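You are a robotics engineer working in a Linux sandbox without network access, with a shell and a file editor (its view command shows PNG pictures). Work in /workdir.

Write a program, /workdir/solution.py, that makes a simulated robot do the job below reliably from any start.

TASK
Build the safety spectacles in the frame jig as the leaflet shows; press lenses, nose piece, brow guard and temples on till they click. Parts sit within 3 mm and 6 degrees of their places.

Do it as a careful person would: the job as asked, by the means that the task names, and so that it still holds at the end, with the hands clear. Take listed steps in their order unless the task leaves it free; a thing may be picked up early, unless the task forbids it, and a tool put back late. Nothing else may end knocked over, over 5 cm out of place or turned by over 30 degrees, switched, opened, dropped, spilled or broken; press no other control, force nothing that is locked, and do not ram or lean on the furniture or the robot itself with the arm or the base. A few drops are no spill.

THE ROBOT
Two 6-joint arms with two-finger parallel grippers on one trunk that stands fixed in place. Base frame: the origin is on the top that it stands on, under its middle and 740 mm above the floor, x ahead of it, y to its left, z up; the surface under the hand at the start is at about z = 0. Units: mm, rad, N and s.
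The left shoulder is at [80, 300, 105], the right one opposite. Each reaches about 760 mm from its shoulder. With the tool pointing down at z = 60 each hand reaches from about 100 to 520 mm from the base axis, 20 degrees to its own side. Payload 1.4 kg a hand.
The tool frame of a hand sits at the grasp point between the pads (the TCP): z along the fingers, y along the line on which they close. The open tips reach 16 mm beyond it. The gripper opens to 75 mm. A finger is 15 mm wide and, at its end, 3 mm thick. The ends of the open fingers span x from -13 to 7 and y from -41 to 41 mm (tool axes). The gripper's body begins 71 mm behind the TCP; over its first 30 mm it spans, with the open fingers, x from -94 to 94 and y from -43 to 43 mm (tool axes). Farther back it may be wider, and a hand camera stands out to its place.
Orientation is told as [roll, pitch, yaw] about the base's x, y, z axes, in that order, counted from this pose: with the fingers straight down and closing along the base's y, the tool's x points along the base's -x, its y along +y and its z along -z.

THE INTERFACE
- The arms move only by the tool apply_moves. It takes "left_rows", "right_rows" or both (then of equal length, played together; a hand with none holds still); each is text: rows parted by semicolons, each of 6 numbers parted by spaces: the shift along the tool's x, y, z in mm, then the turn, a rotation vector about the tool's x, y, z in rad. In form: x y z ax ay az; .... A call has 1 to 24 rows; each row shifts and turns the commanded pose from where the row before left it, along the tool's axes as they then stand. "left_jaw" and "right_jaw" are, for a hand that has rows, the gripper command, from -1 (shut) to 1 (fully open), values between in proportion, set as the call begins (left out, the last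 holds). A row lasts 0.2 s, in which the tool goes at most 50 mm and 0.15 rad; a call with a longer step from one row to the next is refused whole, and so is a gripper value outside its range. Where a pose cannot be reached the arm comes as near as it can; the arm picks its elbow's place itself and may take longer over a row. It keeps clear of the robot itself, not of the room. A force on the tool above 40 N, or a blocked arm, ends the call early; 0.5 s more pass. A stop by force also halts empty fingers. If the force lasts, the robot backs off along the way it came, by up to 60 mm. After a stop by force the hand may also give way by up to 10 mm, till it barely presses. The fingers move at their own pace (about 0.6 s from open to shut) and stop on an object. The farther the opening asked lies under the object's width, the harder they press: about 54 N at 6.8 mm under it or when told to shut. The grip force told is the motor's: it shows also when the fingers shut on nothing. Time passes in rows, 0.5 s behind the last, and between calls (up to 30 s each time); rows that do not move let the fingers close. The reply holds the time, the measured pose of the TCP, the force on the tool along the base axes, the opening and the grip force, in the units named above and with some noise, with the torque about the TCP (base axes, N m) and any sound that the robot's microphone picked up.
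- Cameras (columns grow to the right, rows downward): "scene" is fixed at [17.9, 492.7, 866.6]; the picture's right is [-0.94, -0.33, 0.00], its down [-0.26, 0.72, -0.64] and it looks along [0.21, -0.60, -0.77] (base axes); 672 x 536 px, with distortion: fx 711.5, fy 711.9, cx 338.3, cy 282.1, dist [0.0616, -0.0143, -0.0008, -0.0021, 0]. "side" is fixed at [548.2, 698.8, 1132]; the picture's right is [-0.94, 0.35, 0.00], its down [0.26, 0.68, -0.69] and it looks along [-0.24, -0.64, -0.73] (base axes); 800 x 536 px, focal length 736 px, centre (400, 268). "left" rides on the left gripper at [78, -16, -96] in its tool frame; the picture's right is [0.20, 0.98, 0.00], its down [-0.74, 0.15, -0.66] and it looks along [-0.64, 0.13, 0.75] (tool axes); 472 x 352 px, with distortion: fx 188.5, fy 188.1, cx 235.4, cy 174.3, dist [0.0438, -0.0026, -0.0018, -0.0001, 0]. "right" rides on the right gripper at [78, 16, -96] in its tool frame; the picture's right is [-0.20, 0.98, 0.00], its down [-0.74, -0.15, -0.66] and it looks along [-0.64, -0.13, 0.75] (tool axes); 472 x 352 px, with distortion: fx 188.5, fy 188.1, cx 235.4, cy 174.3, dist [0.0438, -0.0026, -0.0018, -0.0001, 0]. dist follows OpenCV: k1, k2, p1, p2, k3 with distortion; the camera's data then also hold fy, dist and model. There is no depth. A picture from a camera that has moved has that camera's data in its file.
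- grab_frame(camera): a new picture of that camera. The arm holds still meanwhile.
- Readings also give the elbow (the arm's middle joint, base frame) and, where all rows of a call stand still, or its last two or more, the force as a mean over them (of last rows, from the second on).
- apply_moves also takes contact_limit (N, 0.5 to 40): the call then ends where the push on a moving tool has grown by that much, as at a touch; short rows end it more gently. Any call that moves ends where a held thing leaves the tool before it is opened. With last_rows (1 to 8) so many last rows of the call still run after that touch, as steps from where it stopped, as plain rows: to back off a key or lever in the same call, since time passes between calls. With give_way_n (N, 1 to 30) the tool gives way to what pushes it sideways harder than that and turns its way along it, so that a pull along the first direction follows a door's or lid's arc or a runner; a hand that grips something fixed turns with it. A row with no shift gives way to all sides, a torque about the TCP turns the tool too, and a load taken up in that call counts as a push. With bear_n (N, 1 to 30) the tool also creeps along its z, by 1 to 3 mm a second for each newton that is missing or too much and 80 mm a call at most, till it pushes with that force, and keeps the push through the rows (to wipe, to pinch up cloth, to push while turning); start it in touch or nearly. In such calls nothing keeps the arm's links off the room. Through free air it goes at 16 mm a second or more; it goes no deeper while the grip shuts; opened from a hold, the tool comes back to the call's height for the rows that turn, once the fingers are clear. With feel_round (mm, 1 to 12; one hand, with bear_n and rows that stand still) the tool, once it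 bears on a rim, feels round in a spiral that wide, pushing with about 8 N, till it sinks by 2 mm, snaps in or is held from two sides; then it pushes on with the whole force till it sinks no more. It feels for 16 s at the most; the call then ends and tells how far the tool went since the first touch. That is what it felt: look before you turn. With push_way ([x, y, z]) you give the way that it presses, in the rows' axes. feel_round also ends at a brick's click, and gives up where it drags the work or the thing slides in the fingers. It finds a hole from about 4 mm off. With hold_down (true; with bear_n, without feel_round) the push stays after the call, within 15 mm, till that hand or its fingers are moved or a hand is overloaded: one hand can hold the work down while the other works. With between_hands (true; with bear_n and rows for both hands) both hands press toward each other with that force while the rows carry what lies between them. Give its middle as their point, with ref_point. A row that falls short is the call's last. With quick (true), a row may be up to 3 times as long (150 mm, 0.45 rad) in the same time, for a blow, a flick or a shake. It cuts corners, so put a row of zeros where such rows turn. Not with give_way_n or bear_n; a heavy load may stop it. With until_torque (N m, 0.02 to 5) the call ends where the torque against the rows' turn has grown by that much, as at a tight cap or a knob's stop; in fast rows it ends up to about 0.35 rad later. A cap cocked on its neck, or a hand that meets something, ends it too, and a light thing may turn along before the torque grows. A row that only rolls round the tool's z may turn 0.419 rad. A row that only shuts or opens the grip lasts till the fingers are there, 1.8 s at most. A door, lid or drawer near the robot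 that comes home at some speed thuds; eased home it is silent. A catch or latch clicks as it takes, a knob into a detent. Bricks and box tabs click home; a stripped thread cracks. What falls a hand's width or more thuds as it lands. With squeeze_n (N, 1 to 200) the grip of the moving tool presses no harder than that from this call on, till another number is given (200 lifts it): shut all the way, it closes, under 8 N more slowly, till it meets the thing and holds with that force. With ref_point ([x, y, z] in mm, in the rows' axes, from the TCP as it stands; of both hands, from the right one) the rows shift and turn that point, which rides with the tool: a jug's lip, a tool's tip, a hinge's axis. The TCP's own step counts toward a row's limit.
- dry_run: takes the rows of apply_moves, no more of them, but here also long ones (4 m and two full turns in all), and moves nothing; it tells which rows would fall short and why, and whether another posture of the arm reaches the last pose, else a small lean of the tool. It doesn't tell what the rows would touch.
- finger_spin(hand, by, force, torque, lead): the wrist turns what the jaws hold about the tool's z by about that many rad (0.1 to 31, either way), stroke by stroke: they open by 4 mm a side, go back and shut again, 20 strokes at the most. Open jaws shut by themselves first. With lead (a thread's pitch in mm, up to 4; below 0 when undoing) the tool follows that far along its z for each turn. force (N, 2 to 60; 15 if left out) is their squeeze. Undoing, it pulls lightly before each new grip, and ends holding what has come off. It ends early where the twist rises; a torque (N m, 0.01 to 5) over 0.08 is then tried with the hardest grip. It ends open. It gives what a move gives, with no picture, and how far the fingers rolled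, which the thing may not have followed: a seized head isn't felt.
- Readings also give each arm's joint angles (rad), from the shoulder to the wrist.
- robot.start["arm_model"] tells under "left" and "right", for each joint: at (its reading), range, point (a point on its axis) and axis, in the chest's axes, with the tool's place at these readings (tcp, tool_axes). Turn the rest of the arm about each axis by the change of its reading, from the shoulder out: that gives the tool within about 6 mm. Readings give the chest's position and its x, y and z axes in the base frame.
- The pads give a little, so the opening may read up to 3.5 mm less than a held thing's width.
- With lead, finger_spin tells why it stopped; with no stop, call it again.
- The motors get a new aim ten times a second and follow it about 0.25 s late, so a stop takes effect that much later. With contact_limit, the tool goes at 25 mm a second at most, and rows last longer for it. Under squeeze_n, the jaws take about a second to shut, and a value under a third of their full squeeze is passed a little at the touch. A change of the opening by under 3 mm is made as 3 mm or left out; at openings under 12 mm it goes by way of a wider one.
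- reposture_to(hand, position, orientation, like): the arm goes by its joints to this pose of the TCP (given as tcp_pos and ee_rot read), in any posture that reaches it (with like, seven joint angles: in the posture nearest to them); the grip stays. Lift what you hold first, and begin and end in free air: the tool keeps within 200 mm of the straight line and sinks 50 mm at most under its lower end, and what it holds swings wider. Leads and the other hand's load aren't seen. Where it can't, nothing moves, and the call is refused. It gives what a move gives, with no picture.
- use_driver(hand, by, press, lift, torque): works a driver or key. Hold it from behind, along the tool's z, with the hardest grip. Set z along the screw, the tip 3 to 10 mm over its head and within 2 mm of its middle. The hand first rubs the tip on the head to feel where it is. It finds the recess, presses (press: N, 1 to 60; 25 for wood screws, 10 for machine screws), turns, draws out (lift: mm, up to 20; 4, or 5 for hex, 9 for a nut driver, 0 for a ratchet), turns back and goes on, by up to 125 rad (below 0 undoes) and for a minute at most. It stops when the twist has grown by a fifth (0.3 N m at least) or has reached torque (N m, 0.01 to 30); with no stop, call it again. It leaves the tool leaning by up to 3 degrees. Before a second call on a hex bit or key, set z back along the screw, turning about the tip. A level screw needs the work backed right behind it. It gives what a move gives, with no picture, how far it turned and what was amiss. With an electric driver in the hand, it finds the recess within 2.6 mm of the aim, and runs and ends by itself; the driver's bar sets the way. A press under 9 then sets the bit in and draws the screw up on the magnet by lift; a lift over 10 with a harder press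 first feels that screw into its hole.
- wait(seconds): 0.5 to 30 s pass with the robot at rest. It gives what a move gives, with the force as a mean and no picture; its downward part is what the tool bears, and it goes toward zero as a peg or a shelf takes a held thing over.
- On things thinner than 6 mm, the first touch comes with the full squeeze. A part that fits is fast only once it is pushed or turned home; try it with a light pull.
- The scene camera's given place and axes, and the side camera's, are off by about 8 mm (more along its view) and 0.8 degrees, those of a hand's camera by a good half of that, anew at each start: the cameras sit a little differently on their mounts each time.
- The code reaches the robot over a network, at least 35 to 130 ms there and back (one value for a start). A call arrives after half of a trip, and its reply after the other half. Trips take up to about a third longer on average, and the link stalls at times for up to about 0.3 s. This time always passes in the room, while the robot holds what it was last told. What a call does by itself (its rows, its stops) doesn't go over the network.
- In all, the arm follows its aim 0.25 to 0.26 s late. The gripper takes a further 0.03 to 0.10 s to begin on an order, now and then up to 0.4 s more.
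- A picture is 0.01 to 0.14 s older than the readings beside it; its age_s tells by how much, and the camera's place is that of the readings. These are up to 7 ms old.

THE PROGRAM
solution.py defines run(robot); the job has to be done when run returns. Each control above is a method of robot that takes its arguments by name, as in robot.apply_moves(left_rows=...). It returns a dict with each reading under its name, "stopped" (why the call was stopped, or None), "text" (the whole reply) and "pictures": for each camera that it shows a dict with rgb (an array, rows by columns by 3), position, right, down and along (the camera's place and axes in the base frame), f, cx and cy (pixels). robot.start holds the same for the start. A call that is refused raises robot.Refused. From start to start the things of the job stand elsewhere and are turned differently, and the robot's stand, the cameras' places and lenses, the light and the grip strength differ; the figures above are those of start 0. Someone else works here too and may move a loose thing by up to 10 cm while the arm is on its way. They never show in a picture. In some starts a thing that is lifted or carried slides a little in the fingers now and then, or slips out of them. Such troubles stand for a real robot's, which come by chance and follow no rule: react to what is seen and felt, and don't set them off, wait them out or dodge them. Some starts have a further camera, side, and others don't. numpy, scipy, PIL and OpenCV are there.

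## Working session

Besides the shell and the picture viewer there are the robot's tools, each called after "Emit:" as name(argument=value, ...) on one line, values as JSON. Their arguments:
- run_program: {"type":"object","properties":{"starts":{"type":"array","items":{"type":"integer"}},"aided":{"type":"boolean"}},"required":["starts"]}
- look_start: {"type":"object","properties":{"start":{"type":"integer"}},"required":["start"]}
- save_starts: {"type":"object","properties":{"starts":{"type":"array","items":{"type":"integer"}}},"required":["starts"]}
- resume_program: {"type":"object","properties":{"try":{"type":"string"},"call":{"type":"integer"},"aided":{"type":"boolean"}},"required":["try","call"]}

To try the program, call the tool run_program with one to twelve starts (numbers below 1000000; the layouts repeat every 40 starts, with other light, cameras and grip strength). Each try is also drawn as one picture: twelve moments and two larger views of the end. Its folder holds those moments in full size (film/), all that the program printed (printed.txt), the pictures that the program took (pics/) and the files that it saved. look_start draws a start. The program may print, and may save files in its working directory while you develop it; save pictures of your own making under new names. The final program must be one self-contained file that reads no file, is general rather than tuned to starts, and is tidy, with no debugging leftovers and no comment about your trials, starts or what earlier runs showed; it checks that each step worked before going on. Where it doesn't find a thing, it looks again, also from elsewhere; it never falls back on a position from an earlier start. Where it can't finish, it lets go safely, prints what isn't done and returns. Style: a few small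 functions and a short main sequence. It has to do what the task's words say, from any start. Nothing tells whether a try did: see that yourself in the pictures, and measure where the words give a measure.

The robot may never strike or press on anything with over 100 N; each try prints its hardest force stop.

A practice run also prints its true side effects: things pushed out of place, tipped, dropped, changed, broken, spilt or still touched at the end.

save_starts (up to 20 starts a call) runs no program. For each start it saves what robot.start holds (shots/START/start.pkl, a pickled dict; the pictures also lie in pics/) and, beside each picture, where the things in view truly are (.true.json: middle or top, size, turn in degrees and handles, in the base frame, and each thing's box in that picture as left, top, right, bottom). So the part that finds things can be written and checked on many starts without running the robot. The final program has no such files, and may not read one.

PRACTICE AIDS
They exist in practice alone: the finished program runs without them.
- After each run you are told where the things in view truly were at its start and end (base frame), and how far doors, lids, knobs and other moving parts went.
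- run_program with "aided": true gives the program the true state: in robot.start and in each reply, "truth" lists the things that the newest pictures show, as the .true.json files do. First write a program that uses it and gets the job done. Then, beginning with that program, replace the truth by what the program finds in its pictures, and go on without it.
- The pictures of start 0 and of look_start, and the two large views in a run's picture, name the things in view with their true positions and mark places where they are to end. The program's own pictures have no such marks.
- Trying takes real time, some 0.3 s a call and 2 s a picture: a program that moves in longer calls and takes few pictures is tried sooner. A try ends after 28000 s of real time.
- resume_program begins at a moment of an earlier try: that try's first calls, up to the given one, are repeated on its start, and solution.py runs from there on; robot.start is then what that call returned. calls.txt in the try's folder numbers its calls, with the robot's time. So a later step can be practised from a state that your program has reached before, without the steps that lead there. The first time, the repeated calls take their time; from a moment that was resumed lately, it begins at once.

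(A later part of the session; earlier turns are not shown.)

```bash
cd /workdir; cat src/c_vision.py
```

```text
# ---------------------------------------------------------------- vision

FINE = 4  # masks are drawn this many times finer than the picture
BLUR = 0.4  # pixels by which an outline may seem to swell


def camera_pose(picture):
    axes = Rotation.from_matrix(np.c_[picture["right"], picture["down"], picture["along"]])
    return pose(axes.as_matrix(), picture["position"])


def peek(mask, spots):
    columns, rows = np.round(spots).astype(int).T
    return mask[np.clip(rows, 0, mask.shape[0] - 1), np.clip(columns, 0, mask.shape[1] - 1)] > 0


def across(steps):
    return steps[:, ::-1] * [1, -1] / np.maximum(norm(steps, axis=1), 1e-9)[:, None]


class View:
    """A picture and the pose of its camera."""

    def __init__(self, picture, camera):
        self.camera = camera
        self.rgb = picture["rgb"].astype(np.float32)
        bright = self.rgb[self.rgb.min(-1) >= np.percentile(self.rgb.min(-1), 75)]
        self.rgb *= 195 / np.median(bright, 0)
        self.size = np.array(self.rgb.shape[1::-1])
        self.focal = np.array([picture["f"], picture.get("fy", picture["f"])])
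        self.centre = np.array([picture["cx"], picture["cy"]])
        self.lens = np.array(picture.get("dist", np.zeros(5)), float)

    def pixels(self, local):
        k1, k2, p1, p2, k3 = self.lens
        x, y = (local[:, :2] / np.maximum(local[:, 2:], 1)).T
        r = np.minimum(x * x + y * y, 6)
        gain = 1 + r * (k1 + r * (k2 + r * k3))
        return self.centre + self.focal * np.c_[x * gain + 2 * p1 * x * y + p2 * (r + 2 * x * x),
                                                y * gain + 2 * p2 * x * y + p1 * (r + 2 * y * y)]

    def project(self, points):
        return self.pixels(carry(inv(self.camera), points))

    def rays(self, pixels):
        camera = np.array([[self.focal[0], 0, self.centre[0]], [0, self.focal[1], self.centre[1]], [0, 0, 1]])
        flat = cv2.undistortPoints(np.array(pixels, float).reshape(-1, 1, 2), camera, self.lens)[:, 0]
        return np.c_[flat, np.ones(len(flat))] @ self.camera[:3, :3].T

    def ground(self, pixels, level):
        """The points at a level that pixels show."""
        rays = self.rays(pixels)
        return self.camera[:3, 3] + rays * (level - self.camera[2, 3]) / np.minimum(rays[:, 2:], -1e-3)

    def spots(self, local):
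        """Where points in the camera's frame lie in a mask, which has no distortion."""
        return np.clip((local[:, :2] / np.maximum(local[:, 2:], 1) * self.focal + self.centre) * FINE, -3e4, 3e4)

    def mask(self, things):
        """The silhouette of things, each given as solids and a pose."""
        mask = np.zeros(self.size[::-1] * FINE, np.uint8)
        for solids, place in things:
            local = inv(self.camera) @ place
            for solid in solids:
                if carry(local, np.vstack(solid[0]))[:, 2].min() < 5:
                    continue
                pairs = [[np.round(8 * self.spots(carry(local, loop))).astype(np.int32) for loop in pair]
                         for pair in solid]
                for loops in zip(*pairs):
                    cv2.fillPoly(mask, loops, 1, shift=3)
                for a, b in pairs:
                    for wall in np.stack([a, np.roll(a, -1, 0), np.roll(b, -1, 0), b], 1):
                        cv2.fillConvexPoly(mask, wall, 1, shift=3)
        return mask

    def outline(self, shape, place, hidden):
        """The shape's points that lie on its visible outline, their pixels and their outward normals."""
        local = inv(self.camera) @ place
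        points, ahead = carry(local, shape.points), carry(local, shape.points + 0.1 * shape.directions)
        mask, spots, pixels = self.mask([(shape.solids, place)]), self.spots(points), self.pixels(points)
        steps = self.spots(ahead) - spots
        outward = np.where(peek(mask, spots + 1.7 * across(steps)), -1, 1)[:, None]
        normals = across(steps) * outward
        keep = (points[:, 2] > 10) & (pixels > 4).all(1) & (pixels < self.size - 5).all(1)
        keep &= norm(steps, axis=1) * points[:, 2] > 0.03 * FINE * self.focal[0]
        for reach in (-FINE, -1.7, 1.7, 2 * FINE):
            keep &= peek(mask, spots + reach * normals) == (reach < 0)
        for reach in (-2, 0, 2.5):
            keep &= ~peek(hidden, spots + reach * FINE * normals)
        return shape.points[keep], pixels[keep], (across(self.pixels(ahead) - pixels) * outward)[keep]

    def straightened(self):
        """The picture as masks are laid out."""
        flat = (np.mgrid[:self.size[0], :self.size[1]].T.reshape(-1, 2) - self.centre) / self.focal
        return self.colours(self.pixels(np.c_[flat, np.ones(len(flat))]).reshape(*self.size[::-1], 2))

    def colours(self, pixels):
        pixels = pixels.astype(np.float32)
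        return cv2.remap(self.rgb, pixels[..., 0], pixels[..., 1], cv2.INTER_LINEAR, borderMode=cv2.BORDER_REPLICATE)

    def edges(self, tone, pixels, normals, reach):
        """Along each normal, the pixel where the thing's colour ends, and how clear that edge is."""
        if not len(pixels):
            return pixels, np.zeros(0)
        offsets = np.arange(-2 * reach - 5, 2 * reach + 6) / 2
        lines = pixels[:, None] + offsets[:, None] * normals[:, None]
        colours = sum(self.colours(lines + side * across(normals)[:, None]) for side in (-0.7, 0, 0.7)) / 3
        likeness, slope = tone(*tints(colours)), norm(colours[:, 2:] - colours[:, :-2], axis=2)
        slope = (slope[:, :-2] + 2 * slope[:, 1:-1] + slope[:, 2:]) / 4
        before, here, after, offsets = slope[:, 2:-4], slope[:, 3:-3], slope[:, 4:-2], offsets[5:-5]
        clear = np.clip(likeness[:, 2:-8] - likeness[:, 8:-2], 0, 1) * np.minimum(here / 15, 1)
        clear *= (here >= before) & (here >= after)
        best = np.arange(len(pixels)), np.argmax(clear * np.sqrt(here) * np.exp(-0.7 * (offsets / reach) ** 2), 1)
        bend = np.minimum(before[best] - 2 * here[best] + after[best], -1e-6)
        offset = offsets[best[1]] + np.clip((before[best] - after[best]) / bend, -1, 1) / 4
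        return pixels + offset[:, None] * normals, clear[best]


# hidden masks what covers the shape in the view; where gives the shape's pose for the values of a fit
Sight = namedtuple("Sight", "shape view hidden where")


class Fit:
    """The values, zero within their doubts, that lay the outlines of shapes on the edges in views.

    felt gives a further miss for the values. place is the first shape's pose; for each sight, counts holds how many
    points of the outline were found, and qualities their share.
    """

    def __init__(self, sights, doubts, reaches=(6, 4, 2, 2), start=(), felt=lambda values: 0):
        self.sights, self.felt = sights, felt
        self.doubts = np.r_[doubts, [BLUR] * len(sights)]
        self.values = np.r_[start, np.zeros(len(self.doubts) - len(start))]
        for reach in reaches:
            self.matches = []
            for shape, view, hidden, where in sights:
                points, pixels, normals = view.outline(shape.face, where(self.values), hidden)
                self.matches.append((points, normals, *view.edges(shape.paint.tone, pixels, normals, reach)))
            for scale in (reach / 2, reach / 3, reach / 4):
                self.improve(scale)
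        found = [(np.abs(misses) < 0.8) & (match[-1] > 0.08) for misses, match in zip(self.misses(), self.matches)]
        self.counts = np.array([each.sum() for each in found])
        self.qualities = self.counts / [max(len(each), 12) for each in found]
        self.place, self.quality, self.score = sights[0].where(self.values), self.qualities[0], self.counts @ self.qualities

    def misses(self, step=0):
        values = self.values + step
        return [((sight.view.project(carry(sight.where(values), points)) - edges) * normals).sum(1) + swell
                for sight, (points, normals, edges, _), swell in zip(self.sights, self.matches, values[-len(self.sights):])]

    def improve(self, scale):
        steps = np.vstack([0 * self.doubts, np.diag(self.doubts) / 1000])
        misses, *moved = (np.concatenate([*self.misses(step), [self.felt(self.values + step)]]) for step in steps)
        slopes, clear = (moved - misses) * 1000, np.concatenate([match[-1] for match in self.matches])
        weights = np.minimum(3 * clear, 1) * (clear > 0.08) / (1 + (misses[:-1] / scale) ** 2) ** 2 / max(scale, 1) ** 2
        weighted = slopes * np.r_[weights, 1]
        pull = weighted @ misses + self.values / self.doubts
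        self.values = self.values - self.doubts * np.linalg.solve(weighted @ slopes.T + np.eye(len(pull)), pull)


def around(mm):
    return np.vstack([np.zeros(3), mm * np.eye(3), -mm * np.eye(3)])


def best_fit(sights, doubts, starts, **options):
    """The best of the fits that begin at several values."""
    rough = max((Fit(sights, doubts, (10, 6, 3), start, **options) for start in starts), key=lambda fit: fit.score)
    return Fit(sights, doubts, (3, 2, 2), rough.values, **options)


def fit_near(shape, view, hidden, guess, doubts, mm):
    """The best fit of a shape from starts so many mm around a guess."""
    return best_fit([Sight(shape, view, hidden, partial(twist, guess))], doubts, around(mm))


def patches(view, hidden, paint, allowed):
    """The rim of each patch of a paint that lies over allowed ground, and how far each pixel is from that patch."""
    covered = cv2.dilate(hidden[::FINE, ::FINE], np.ones((3, 3))) > 0
    painted = paint.patch(*tints(cv2.GaussianBlur(view.straightened(), (0, 0), 0.7))) & ~covered
    painted = cv2.morphologyEx(painted.astype(np.uint8), cv2.MORPH_OPEN, np.ones((2, 2)))
    painted = cv2.morphologyEx(painted, cv2.MORPH_CLOSE, np.ones((4, 4)))
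    for rim in sorted(cv2.findContours(painted, cv2.RETR_EXTERNAL, cv2.CHAIN_APPROX_NONE)[0], key=len, reverse=True):
        ray = view.camera[:3, :3] @ np.r_[((rim.min(0) + rim.max(0))[0] / 2 - view.centre) / view.focal, 1]
        if len(rim) > 16 and ray[2] < -0.2 and allowed(view.camera[:3, 3] - ray * (view.camera[2, 3] - 15) / ray[2]):
            outside = cv2.drawContours((~covered).astype(np.uint8), [rim], 0, 0, -1)
            yield rim[:, 0], ray, cv2.distanceTransform(outside, cv2.DIST_L2, 3)


def spot(view, hidden, shape, rests, allowed):
    """Fits of a shape, lying in one of its rests, to the patches of its paint."""
    fits, points = [], shape.face.points[::len(shape.face.points) // 200 + 1]
    places = [turn(z=yaw) @ rest for rest in rests for yaw in range(0, 360, 12)]
    clouds = np.array([carry(place, points) for place in places])
    middles = (clouds.min(1) + clouds.max(1)) / 2
    for rim, ray, distance in patches(view, hidden, shape.paint, allowed):
        depths = (middles[:, 2] - view.camera[2, 3]) / ray[2]
        if not 0.4 < norm(np.ptp(rim, axis=0)) * depths[0] / view.focal[0] / norm(shape.high - shape.low) < 1.8:
            continue
        moves = view.camera[:3, 3] + depths[:, None] * ray - middles
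        for _ in range(2):
            spots = view.spots(carry(inv(view.camera), (clouds + moves[:, None]).reshape(-1, 3)))
            spots = spots.reshape(len(places), -1, 2) / FINE
            off = (rim.min(0) + rim.max(0) - spots.min(1) - spots.max(1)) / 2
            step = off * depths[:, None] / view.focal @ view.camera[:3, :2].T
            moves += step - ray * step[:, 2:] / ray[2]
        columns, rows = np.clip(spots, 0, view.size - 1).round().astype(int).T
        costs = distance[rows, columns].mean(0) + [cKDTree(each).query(rim)[0].mean() for each in spots]
        for k in np.argsort(costs)[:4]:
            sight = Sight(shape, view, hidden, partial(twist, shift(*moves[k]) @ places[k]))
            fit = Fit([sight], doubt([9, 9, 4], [2, 2, 12]), (5, 3, 2, 2))
            fit.misfit = costs[k] / norm(np.ptp(rim, axis=0))
            fits.append(fit)
    return sorted(fits, key=lambda fit: fit.misfit - fit.quality / 4)
```

```bash
cd /workdir; cat src/d_arm.py src/e_bench.py
```

```text
# ---------------------------------------------------------------- arms

JOINTS = [0, 1, 3, 4, 5, 6]
SHOULDER, WRIST = np.eye(6)[1], np.array([0, 0, 0, 1, 1, 1])
GAIN = np.array([80, 80, 80, 10, 10, 10]) * 1e3  # N mm for each rad that a joint is off its aim
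DRAG = np.array([5, 6, 14, 13, 12, 12]) * 1e-3  # rad by which friction keeps an unloaded joint behind its aim
WRIST_BALLS = np.array([(80, 0, -104, 30), (77, 0, -131, 38), (0, 0, -112, 46), (0, 0, -145, 38),
                        (0, 42, -85, 22), (0, -42, -85, 22)], float)
LINK_RADIUS = 38
TIPS = shift(1.4, 0, 16)
FLEX = 0.6  # mm by which the arm gives, unseen by its joints, in a light touch


def lowest_tip(tool):
    """Where the shut fingertips meet a level face."""
    return TIPS @ shift(x=-5.5 * np.clip(tool[2, 0] / 0.1, -1, 1))


def hand_balls(opening):
    """Centres and radii of balls that cover the wrist, the fingers and the palm."""
    loops = [a + (b - a) * t for solid in finger_solids(opening) for a, b in solid for t in (0, 1 / 3, 2 / 3, 0.99)]
    fingers = [np.linspace(loop[k], loop[k + 1], int(np.ptp(loop[:, 0]) ** 0.5) + 1) for loop in loops for k in (0, 2)]
    palm = product(np.linspace(-92, 40, 12), np.linspace(-1, 1, 7), [-71])
    points = np.vstack(fingers + [(x, y * (26 + opening / 2 if x < 10 else 43), z) for x, y, z in palm])
    return np.vstack([WRIST_BALLS[:, :3], points]), np.r_[WRIST_BALLS[:, 3], 0.06 * (16 - points[:, 2])]


class Arm:
    """One arm. Its joint angles are the true ones as far as they are known: the readings plus bias."""

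    def __init__(self, robot, side):
        self.robot, self.side, self.reply = robot, side, robot.start
        model, chest = robot.start["arm_model"][side], np.array(robot.start["chest position"])
        self.zero, self.limits, self.pivots, axes = (np.array(model[key], float)[JOINTS]
                                                     for key in ("at", "range", "point", "axis"))
        self.pivots, self.axes = self.pivots + chest, axes / norm(axes, axis=1)[:, None]
        self.home = pose(Rotation.from_matrix(np.array(model["tool_axes"]).T).as_matrix(), model["tcp"] + chest)
        self.bias, self.base, self.lags = np.zeros(6), np.eye(4), {1: np.zeros(6), -1: np.zeros(6)}
        self.mount = inv(self.reading()) @ camera_pose(robot.start["pictures"][side])
        self.eye = self.mount  # where the camera truly sits on the tool
        self.aim, self.shortfall = self.reading(), 0
        self.seen = []  # joint readings, and the frame's pose before the camera at them
        self.load = self.grip = self.held = None  # the part in the fingers, the grip meant, and its pose in the tool
        self.clicks = 0  # parts heard to snap in, less those that popped out again

    def move_base(self, move):
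        """Takes on an error of the base's pose."""
        self.pivots, self.axes = carry(move, self.pivots), self.axes @ move[:3, :3].T
        self.home, self.aim, self.base = move @ self.home, move @ self.aim, move @ self.base

    def chain(self, angles):
        """Tool poses, joint pivots and joint axes for rows of joint angles."""
        angles = np.atleast_2d(angles)
        links, pivots, axes = np.tile(np.eye(4), (len(angles), 1, 1)), [], []
        for change, pivot, axis in zip((angles - self.zero).T, self.pivots, self.axes):
            pivots.append(links[:, :3, :3] @ pivot + links[:, :3, 3])
            axes.append(links[:, :3, :3] @ axis)
            step = np.tile(np.eye(4), (len(angles), 1, 1))
            step[:, :3, :3] = Rotation.from_rotvec(change[:, None] * axis).as_matrix()
            step[:, :3, 3] = pivot - step[:, :3, :3] @ pivot
            links = links @ step
        return links @ self.home, np.stack(pivots, 1), np.stack(axes, 1)

    def tool(self, angles=None):
        return self.chain(self.angles() if angles is None else angles)[0][0]

    def rates(self, angles, point):
        """How a point that rides with the tool shifts and turns with each joint."""
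        _, pivots, axes = self.chain(angles)
        return np.c_[np.cross(axes[0], point - pivots[0]), axes[0]].T

    def solve(self, tools, seed=None):
        """Joint angles for tool poses, and how far they stay from their limits (negative: out of reach)."""
        tools = np.reshape(tools, (-1, 4, 4))
        angles = np.tile([0, 0.45, 1.4, 1.2, 1.57, 0] if seed is None else seed, (len(tools), 1))
        if seed is None:
            bearing = np.arctan2(*(tools[:, :2, 3] - 150 * tools[:, :2, 2] - self.pivots[0, :2]).T[::-1])
            angles[:, 0] = bearing * self.axes[0, 2]
            angles[:, 5] = (bearing - np.arctan2(-tools[:, 0, 1], tools[:, 1, 1])) * self.axes[0, 2]
        for _ in range(30):
            now, pivots, axes = self.chain(angles)
            miss = gap(tools, now) * [1, 1, 1, 200, 200, 200]
            if np.abs(miss).max() < 1e-3:
                break
            rates = np.concatenate([np.cross(axes, now[:, None, :3, 3] - pivots), 200 * axes], 2)
            step = np.linalg.solve(rates @ rates.transpose(0, 2, 1) + np.eye(6), rates @ miss[..., None])[..., 0]
            angles += step / np.maximum(1, np.abs(step).max(1) / 0.4)[:, None]
        angles[:, 5] = (angles[:, 5] + np.pi) % (2 * np.pi) - np.pi
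        room = np.minimum(angles - self.bias - self.limits[:, 0], self.limits[:, 1] - angles + self.bias).min(1)
        room = np.minimum(room, np.minimum(2.7 - angles[:, 2], 1.3 - np.abs(angles[:, 4] - np.pi / 2)))
        return angles, np.where(norm(miss, axis=1) < 0.5, room, -1)

    def reach(self, tool):
        (angles,), (spare,) = self.solve(tool)
        if spare < 0:
            raise NoWay(f"out of the {self.side} arm's reach")
        return angles

    def reading(self):
        axes = Rotation.from_euler("xyz", self.reply[self.side + "_ee_rot"]).as_matrix()
        return self.base @ pose(axes, self.reply[self.side + "_tcp_pos"]) @ DOWN

    def angles(self, reading=None):
        seed = np.array(self.reply[self.side + "_joint angles"])[JOINTS]
        return self.solve(self.reading() if reading is None else reading, seed)[0][0] + self.bias

    def opening(self):
        return self.reply[self.side + "_gripper_width"]

    def body(self, angles, opening, loaded=True):
        """Centres and radii of balls that cover the links, the hand and its load."""
        tools, pivots, _ = self.chain(angles)
        points, radii = hand_balls(opening)
        load = carry(self.held, self.load.shape.points[::12]) if self.load and loaded else np.zeros((0, 3))
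        links = np.stack([pivots[:, k] + (pivots[:, k + 1] - pivots[:, k]) * t for k, count in enumerate((1, 6, 6, 2))
                          for t in np.arange(count) / count], 1)
        return (np.hstack([links, carry(tools, np.vstack([points, load]))]),
                np.r_[np.full(15, LINK_RADIUS), radii, np.zeros(len(load))])

    def drag(self, angles):
        """How far friction keeps each joint behind its aim. The shoulder's grows as the arm reaches out."""
        return DRAG + SHOULDER * 3.5e-5 * norm((self.chain(angles)[1][0, 4] - self.pivots[0])[:2])

    def play(self, angles, opening=None, **options):
        """Sends the aim through rows of joint angles."""
        if opening is not None:
            options[self.side + "_jaw"] = float(np.clip(opening / 37.5 - 1, -1, 1))
        rows = []
        for aim in self.chain(np.array(angles) - self.bias)[0]:
            step = gap(inv(self.aim) @ aim, np.eye(4))
            count = int(max(norm(step[:3]) / 48, norm(step[3:]) / 0.145)) + 1
            back = Rotation.from_rotvec(np.outer(np.arange(count), -step[3:] / count))
            rows += [" ".join(f"{value:.5f}" for value in np.r_[moved, step[3:]] / count)
                     for moved in back.apply(step[:3])]
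            self.aim = aim
        for first in range(0, len(rows), 24):
            problem = self.send(**{self.side + "_rows": "; ".join(rows[first:first + 24])}, **options)
            if problem:
                self.resync()
                raise Trouble(f"{self.side} arm: {problem}")

    def send(self, **arguments):
        """Makes one call and tells what went wrong in it, if anything."""
        try:
            self.reply = self.robot.apply_moves(**arguments)
        except self.robot.Refused as refusal:
            return str(refusal)
        heard, stopped = str(self.reply.get("heard")), self.reply["stopped"] or ""
        self.clicks += heard.count("snap") - heard.count("pop")
        if self.reply.get("heard"): print("   heard", self.robot.n, heard)  #D
        if self.load and ("left the tool" in stopped or self.opening() < 0.3 * self.grip.width):
            part, self.load = self.load, None
            part.place = None
            return f"the {part.name} has slipped out"
        return stopped or ("out of reach" if "out of reach" in self.reply["text"] else None)

    def resync(self):
        """Sets the robot's aim to the present pose, so that it is known."""
        self.aim = self.reading()
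        position, orientation, like = (self.reply[f"{self.side}_{key}"] for key in ("tcp_pos", "ee_rot", "joint angles"))
        with suppress(self.robot.Refused):
            self.reply = self.robot.reposture_to(hand=self.side, position=position, orientation=orientation, like=like)

    def between(self, start, goal, pace):
        """Joint angles on the way from start to goal, so many mm apart."""
        probe = self.chain(np.linspace(start, goal, 9))[0]
        steps = gap(probe[1:], probe[:-1])
        length = 8 * max(norm(steps[:, :3], axis=1).max(), 250 * norm(steps[:, 3:], axis=1).max())
        return list(np.linspace(start, goal, int(length / pace) + 2)[1:])

    def ways_out(self, angles):
        """These joint angles, and others at which the tool is drawn back or lifted."""
        tool = self.tool(angles)
        steps = product((30, 60, 100), (UP, -tool[:3, 2], 0.6 * (UP - tool[:3, 2]), 0.7 * (tool[:3, 0] - tool[:3, 2])))
        ends, spare = self.solve([shift(*length * way) @ tool for length, way in steps], angles)
        return np.vstack([angles, angles, ends[spare > 0.03]])

    def glide(self, tool, pace=8):
        """Moves the tool on a straight line, aiming past the joints' friction."""
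        start = self.angles()
        here = self.tool(start)
        step = gap(tool, here)
        count = int(max(norm(step[:3]), 200 * norm(step[3:])) / pace) + 1
        way, spare = self.solve([twist(here, step * t) for t in np.linspace(0, 1, count + 1)[1:]], start)
        if spare.min() < -0.25:
            raise NoWay(f"out of the {self.side} arm's reach")
        way = np.clip(way, *(self.limits.T + self.bias + [[0.03], [-0.03]]))
        way += self.drag(way[-1]) * np.clip((way[-1] - start) / 0.004, -1, 1)
        self.play([*way, way[-1]])

    def rise(self, height, pace=8):
        self.glide(shift(z=height) @ self.tool(), pace)

    def jaws(self, opening, squeeze=200):
        """Opens or shuts the fingers and waits till they rest."""
        self.play([self.angles()] * 4, opening, squeeze_n=squeeze)
        for _ in range(5):
            before = self.opening()
            if abs(before - opening) < 1:
                break
            self.play([self.angles()] * 2)
            if abs(self.opening() - before) < 0.3:
                break

    def landing(self, angles, rider, level):
        """The joint angles after the shoulder alone has taken a pose that rides with the tool to a level."""
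        for _ in range(3):
            point = (self.tool(angles) @ rider)[:3, 3]
            angles = angles + SHOULDER * (level - point[2]) / self.rates(angles, point)[2, 1]
        return angles

    def nudge(self, goal, joints=1, clear=UP):
        """Sets some joints finely. They stick, so each takes a run-up, from the clear side, and its lag is learnt."""
        start, drag = self.angles(), self.drag(goal)
        ways = joints * np.where(clear @ self.rates(goal, (self.tool(goal) @ TIPS)[:3, 3])[:3] > 50, -1, 1)
        goal = np.where(ways, goal, start)
        back = goal - ways * (1.7 * drag + 0.007)
        ahead = goal + ways * (drag + np.where(ways > 0, self.lags[1], self.lags[-1]))
        self.play([back, back, ahead, ahead])
        for way, lags in self.lags.items():
            learnt = 0.4 * (ways == way) * np.clip(way * (goal - self.angles()), -0.006, 0.006)
            self.lags[way] = np.clip(lags + learnt, -0.008, 0.008)

    def hover(self, tool, rider, height):
        """The joint angles from which the shoulder alone, sinking the rider by that height, takes the tool to a pose."""
        return self.landing(self.reach(tool), rider, (tool @ rider)[2, 3] + height)

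    def line_up(self, rider, goal, within, clear=UP):
        """Sets the wrist so that a landing takes the rider to within so many mm of the goal."""
        for attempt in range(6):
            landing = self.landing(self.angles(), rider, goal[2, 3])
            place = self.tool(landing) @ rider
            rates = self.rates(landing, place[:3, 3])
            rates = (rates - np.outer(rates[:, 1], rates[2] / rates[2, 1]))[[0, 1, 5], 3:]
            change = np.r_[0, 0, 0, np.linalg.solve(rates, gap(goal, place)[[0, 1, 5]])]
            joints = WRIST * (np.abs(change) > within * (1 + attempt / 4) / np.array([1, 1, 1, 240, 190, 35]))
            if not attempt: miss = gap(goal, place)[[0, 1, 5]] * [1, 1, 57.3]  #D
            if not joints.any():
                break
            self.nudge(self.angles() + np.clip(change, -0.04, 0.04), joints, clear)
        print("     line", self.robot.n, attempt, miss, gap(goal, place)[[0, 1, 5]] * [1, 1, 57.3], self.lags[1] * 1e3)  #D

    def level(self, rider):
        return (self.tool() @ rider)[2, 3]

    def land(self, rider, level):
        """Takes the rider to a level by the shoulder alone, while friction holds the other joints."""
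        start = self.angles()
        goal = self.landing(start, rider, level)
        drag = SHOULDER * self.drag(goal) * np.sign(goal - start)
        self.play([angles + drag for angles in self.between(start, goal, 2) + [goal]])

    def settle(self, rider, level):
        """Lands the rider at a level, and again from above where it has come to rest beside it."""
        for attempt in range(4):
            if attempt:
                self.land(rider, level + 10)
            self.land(rider, level - self.shortfall)
            miss = self.level(rider) - level
            print("     settle", self.robot.n, round(miss, 2), round(self.shortfall, 2))  #D
            self.shortfall = np.clip(self.shortfall + 0.5 * miss, -2, 2)
            if abs(miss) < 1:
                break

    def feel(self, rider, high, low):
        """Lands the rider at ever lower levels. Tells whether something has held it up."""
        start = self.angles()
        step = -0.008 * self.rates(start, (self.tool() @ rider)[:3, 3])[2, 1]
        self.land(rider, high)
        for level in np.arange(high - step, low - 2 * step, -step):
            before = self.level(rider)
            self.play([self.landing(start, rider, level) + SHOULDER * self.drag(start)] * 2)
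            print("      feel", self.robot.n, round(before, 2), round(level, 1), round(self.level(rider), 2), self.reply[self.side + "_wrist_force"])  #D
            if self.level(rider) > max(level + 1.4 * step, before - 0.4 * step):
                return True
            if self.level(rider) < low:
                break
        return False

    def push(self, start, rider, force):
        """Bears straight down with about that force on a rider that is held up where it is at these joint angles."""
        extra = -force * self.rates(start, (self.tool(start) @ rider)[:3, 3])[2] / GAIN + SHOULDER * self.drag(start)
        self.play([start + extra * share for share in (0.8, 0.9, 1, 1)])

    def look(self):
        """A view from the hand's camera; it keeps the joint readings that go with it."""
        picture = self.robot.grab_frame(camera=self.side)["pictures"][self.side]
        angles = self.angles(self.base @ camera_pose(picture) @ inv(self.mount))
        view = View(picture, self.tool(angles) @ self.eye)
        view.readings, view.tool = angles - self.bias, self.tool(angles)
        return view


# ---------------------------------------------------------------- parts

Grip = namedtuple("Grip", "tool width cost")  # the tool's pose in the part's frame, and the part's width there
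ACROSS_X, ACROSS_Y, ACROSS_Z = turn(z=90) @ DOWN, DOWN, turn(x=90) @ DOWN
UPRIGHT, UPSIDE_DOWN = [np.eye(4)], [turn(y=180)]
ROUGH = 20  # the cost of a grip that only serves to move a part
ON_EDGE, ON_SIDE = [turn(x=90), turn(x=-90)], [turn(y=90), turn(y=-90)]


def block(*sides):
    return prism(oblong(*sides[:4]), *sides[4:])


def boxes(solids, place):
    """Each solid's bounding box, as the way into its frame and its half sizes."""
    corners = [np.vstack(solid[0]) for solid in solids]
    return [(inv(place @ shift(*(each.min(0) + each.max(0)) / 2)), np.ptp(each, axis=0) / 2) for each in corners]


def clearance(blocks, centres, radii=0):
    """How far each row of balls stays from the boxes."""
    room = np.full(centres.shape[:-2], np.inf)
    for inward, half in blocks:
        outside = np.abs(carry(inward, centres)) - half
        distance = norm(np.maximum(outside, 0), axis=-1) + np.minimum(outside.max(-1), 0)
        room = np.minimum(room, (distance - radii).min(-1))
    return room


class Part:
    """A part and its seat in the frame.

    Its feet meet the peg or rim at entry mm over the seat, and it is on once they have sunk from there by sink.
    A low part is then pressed on its crown. spots tell where it may be pinched, turns how it may lie, and stand is
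    the board that it waits on.
    """

    def __init__(self, name, shape, seat, entry, sink, spots, turns, feet=((0, 0, 0),), crown=None, stand=(),
                 squeeze=200, clicks=True):
        self.name, self.shape, self.seat, self.entry, self.sink = name, shape, shift(*seat), entry, sink
        self.feet, self.crown, self.stand, self.squeeze, self.clicks = feet, crown, stand, squeeze, clicks
        self.rests = [shift(z=-carry(each, shape.points)[:, 2].min()) @ each for each in turns]
        self.place, self.fitted, self.handled = None, False, False
        self.grips = []
        for (point, facing, width, cost), angle, roll in product(spots, range(0, 360, 10), (0, 180)):
            tool = shift(*point) @ facing @ turn(y=angle) @ turn(z=roll) @ inv(TIPS)
            x, y, z = carry(inv(tool), shape.points).T
            between = (z < 17) & (x < 8) & (x > 0.86 * (z - 16) - 5.5)
            if (np.abs(y[between]) < width / 2 + 0.8).all() and (z > -52).all():
                self.grips.append(Grip(tool, width, cost))

    def middle(self):
        return carry(self.place, self.shape.middle)

    def stands(self):
        """Whether it is still on its board."""
        return bool(self.stand) and not self.handled

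    def ways_to_lie(self):
        on_stand = [shift(z=-self.stand[0][0][0][0, 2])] if self.stand else []
        return on_stand if self.stands() else on_stand + self.rests

    def settled(self, place):
        """The nearest pose in which it lies in one of its ways."""
        rests = [flat(place @ inv(rest)) @ rest for rest in self.ways_to_lie()]
        return min(rests, key=lambda rest: sum(apart(rest, place)))


def lens(name, shape, side):
    spots = [((x * side, 0, z), ACROSS_Y, 35.8, x / 20 + z / 4) for x in (5, 8) for z in (2.3, 3)]
    spots += [((x, 0, 3), ACROSS_Z, 6, ROUGH) for x in (-14, 14)]
    feet = [(x * side, -17.8, 0) for x in (-9, 14)]
    stand = [block(-46, 46, -42, 150, -20, -12), block(-11, 11, -11, 11, -12, -1)]
    return Part(name, shape, (35 * side, -2.85, 24.2), 2.4, 0, spots, UPRIGHT + UPSIDE_DOWN, feet, 5.6, stand)


def nose_piece():
    spots = [((0, y, z), ACROSS_X, 12, abs(z - 5) / 3 + y / 2) for y in (0, 2, 4) for z in (5, 7)]
    spots += [((x, y, 6), ACROSS_Z, 12, ROUGH) for x, y in ((0, -2), (0, 2), (8, -15), (-8, -15))]
    for yaw, y in product(range(15, 180, 15), (-6, -1, 4)):
        points = carry(turn(z=-yaw), NOSE.points)
        span = points[np.abs(points[:, 1] - y) < 6, 0]
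        middle = carry(turn(z=yaw), ((span.min() + span.max()) / 2, y, 5))
        spots.append((middle, turn(z=yaw) @ ACROSS_X, np.ptp(span), ROUGH + np.ptp(span) / 10))
    turns = UPRIGHT + [turn(y=90) @ turn(z=-12), turn(y=-90) @ turn(z=12), turn(x=-90)]
    return Part("nose piece", NOSE, (0, 6.8, 26.85), 6.15, 2, spots, turns, crown=12, squeeze=16)


def brow_guard():
    spots = [((x, 0, 6), ACROSS_Y, 8, abs(abs(x) - 22) / 10) for x in (-42, -27, -22, 22, 27, 42)]
    spots += [((x, y, 6.4), ACROSS_Z, 12.8, 1) for x in (-8, 0, 8) for y in (-1.5, 1.5)]
    turns = UPRIGHT + UPSIDE_DOWN + ON_EDGE
    return Part("brow guard", GUARD, (0, 21, 26.85), 5.15, 1.5, spots, turns, [(-30, 0, 0), (30, 0, 0)], 12.3)


PEG = [block(-46, 46, -40, 40, -8, 0), block(-1.3, 1.3, -3, 3, 0, 12)]


def shield(name, shape, side):
    spots = [((5 * side, y, z), ACROSS_X, 1.6, cost) for y, z, cost in ((-2, 26, 0), (-8, 18, 1), (-20, 10, 2))]
    spots += [((5 * side, -13.6, 5), ACROSS_Y, 41.1, 6)]
    return Part(name, shape, (69 * side, 15, 37.5), 18, 5, spots, UPRIGHT + ON_SIDE, stand=PEG, clicks=False)


def temple(name, side):
    spots = [((0, 0, z), facing, width, cost + abs(z - 45) / 20) for z in (30, 45, 60)
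             for facing, width, cost in ((ACROSS_X, 4.2, 0), (ACROSS_Y, 12.3 - z / 12.4, 3))]
    return Part(name, TEMPLE, (69 * side, 15, 44.3), 11.2, 5, spots, ON_SIDE, stand=PEG)


def all_parts():
    """The parts in the leaflet's order."""
    return [lens("right lens", RIGHT_LENS, 1), lens("left lens", LEFT_LENS, -1), nose_piece(), brow_guard(),
            shield("right shield", RIGHT_SHIELD, 1), shield("left shield", LEFT_SHIELD, -1),
            temple("right temple", 1), temple("left temple", -1)]


# ---------------------------------------------------------------- the bench

# Fixed things around the frame, in its axes.
HINGE = [block(64.5, 73.7, 6.2, 25, 26, 37.5), block(67.7, 70.3, 12.1, 17.9, 37, 55.5), block(28, 32, 19, 23, 26, 32)]
JIG = [block(-88, 88, -39, 39, 0, 8), block(-78, 78, -29, 29, 8, 26.8), block(-1.6, 1.6, 4, 9.6, 26, 33)]
ROOM = [block(-2000, 2000, -2000, 2000, -100, 0), block(-2000, 2000, 390, 500, 0, 900),
        block(330, 500, -2000, 2000, 0, 900),
        block(-900, -330, -150, 400, 0, 45), block(-900, -330, 185, 400, 0, 280)]
LEAFLET = boxes([block(-260, 260, -2, 330, -200, 0)], shift(y=186) @ turn(x=54))
UNSEEN = [block(105, 600, -200, 200, 0, 135), block(-600, -105, -200, 200, 0, 135)]
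UNKNOWN = [block(0, 900, -900, 900, -100, 135), block(520, 900, -900, 900, 0, 280), block(0, 900, -600, -415, 0, 900)]
BASES = [block(22, 98, 198, 402, 0, 12), block(22, 98, 262, 338, 0, 70)]
BASES += mirrored(BASES, 1)
MAST = [block(-30, 70, -50, 50, 0, 110), block(-10, 50, -30, 30, 0, 900)]


def between_bodies(body, other):
    """How far each pose of one arm's balls stays from the other arm's."""
    (centres, radii), ((fixed,), sizes) = body, other
    big = sizes > 10
    balls = norm(centres[:, :, None] - fixed[big], axis=3) - sizes[big]
    points = cKDTree(fixed[~big]).query(centres, distance_upper_bound=120)[0] - 3
    return (np.minimum(balls.min(2), points) - radii).min(1)


class Bench:
    """The two arms and what is known of the things around them."""

    def __init__(self, robot):
        self.robot, self.right, self.left = robot, Arm(robot, "right"), Arm(robot, "left")
        self.parts = all_parts()
        self.frame = None
        self.unseen = UNSEEN  # where tall things may stand that are not yet found
        self.stands = {}
        self.dice = np.random.default_rng(0)

    def other(self, arm):
        return self.left if arm is self.right else self.right

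    def twins(self, part):
        return [twin for twin in self.parts if twin is not part and twin.shape.paint is part.shape.paint]

    def note(self, part, place):
        part.place = place
        if part.stands():
            self.stands[part] = boxes(part.stand, place)

    def blocks(self, without=None):
        if self.frame is None:
            return boxes(MAST + UNKNOWN, np.eye(4))
        blocks = boxes(JIG + ROOM + HINGE + mirrored(HINGE) + self.unseen, self.frame) + boxes(MAST + BASES[::2], np.eye(4))
        blocks += [(inward @ inv(self.frame), half) for inward, half in LEAFLET] + sum(self.stands.values(), [])
        for part in self.parts:
            if part.place is not None and part is not without:
                blocks += boxes(part.shape.solids, part.place)
        return blocks

    def room(self, arm, angles, opening, without=None, other=None):
        """How far the arm stays from the things, from itself and from the other arm, for rows of joint angles."""
        centres, radii = arm.body(angles, opening, arm.load is not without)
        own = (norm(centres[:, 15:, None] - centres[:, None, :6], axis=3).min(2) - radii[15:]).min(1) - LINK_RADIUS
        other = other or self.other(arm).body(self.other(arm).angles(), self.other(arm).opening())
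        return np.min([clearance(self.blocks(without), centres[:, 3:], radii[3:]), own - 6,
                       between_bodies((centres, radii), other)], 0)

    def route(self, arm, goal, opening):
        """Joint angles at the corners of a clear way to the goal."""
        start, dice = arm.angles(), self.dice
        ends, tips = self.room(arm, [start, goal], opening) - 1, arm.chain([start, goal])[0][:, None, :3, 3]
        exits = [arm.ways_out(end) for end in (start, goal)]
        for trial in range(500):
            size = min(trial / 80, 1)
            first, last = (dice.choice(each) for each in exits)
            lift = dice.uniform([-0.2, -1, -0.7, -0.7, 0, 0], [0.2, 0, 0.7, 0.7, 0, 0]) * size
            lead = dice.uniform(0, 1, 6) ** 2 * size * (last - first)
            bends = np.clip([first + lift + lead * (trial % 2), last + lift - lead * (trial % 3 == 0)],
                            *(arm.limits.T + arm.bias + [[0.04], [-0.04]]))
            corners = [start, first, *bends[:2 * (trial > 8)], last, goal] if trial else [start, goal]
            way = np.vstack([arm.between(a, b, 12) for a, b in zip(corners, corners[1:])])
            need = np.minimum((ends[:, None] + 0.15 * norm(arm.chain(way)[0][:, :3, 3] - tips, axis=2)).min(0), 16)
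            if all((self.room(arm, way[k::4], opening) >= need[k::4]).all() for k in (2, 0, 1, 3) if k < len(way)):
                return corners
        raise NoWay(f"no clear way for the {arm.side} arm")

    def travel(self, arm, goal):
        corners, rows = self.route(arm, goal, arm.opening()), []
        for start, end in zip(corners, corners[1:]):
            past = end + arm.drag(end) * np.clip((end - start) / 0.02, -1, 1)
            rows += arm.between(start, past, 32) + [past] if (end != start).any() or not rows else []
        arm.play(rows)

    def open(self, arm, opening):
        """Opens the empty fingers, higher up if they would meet something here."""
        for _ in range(3):
            if min(self.room(arm, [arm.angles()], each)[0] for each in np.linspace(arm.opening(), opening, 9)) > 6:
                break
            arm.rise(15)
        arm.jaws(opening)

    def parking(self, arm):
        """Joint angles at which an arm is out of the other's way and out of the cameras' view."""
        options = np.array([(swing, 0.1, 1.2, 0.8, np.pi / 2, 0) for swing in (-0.5, -0.25, 0, 0.1)])
        centres, radii = arm.body(options, 75, loaded=False)
        return options[np.argmax(np.minimum(clearance(self.blocks(), centres[:, 7:], radii[7:]), 30))]

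    def park(self, arm):
        if np.abs(self.parking(arm) - arm.angles()).max() > 0.1:
            self.travel(arm, self.parking(arm))
```

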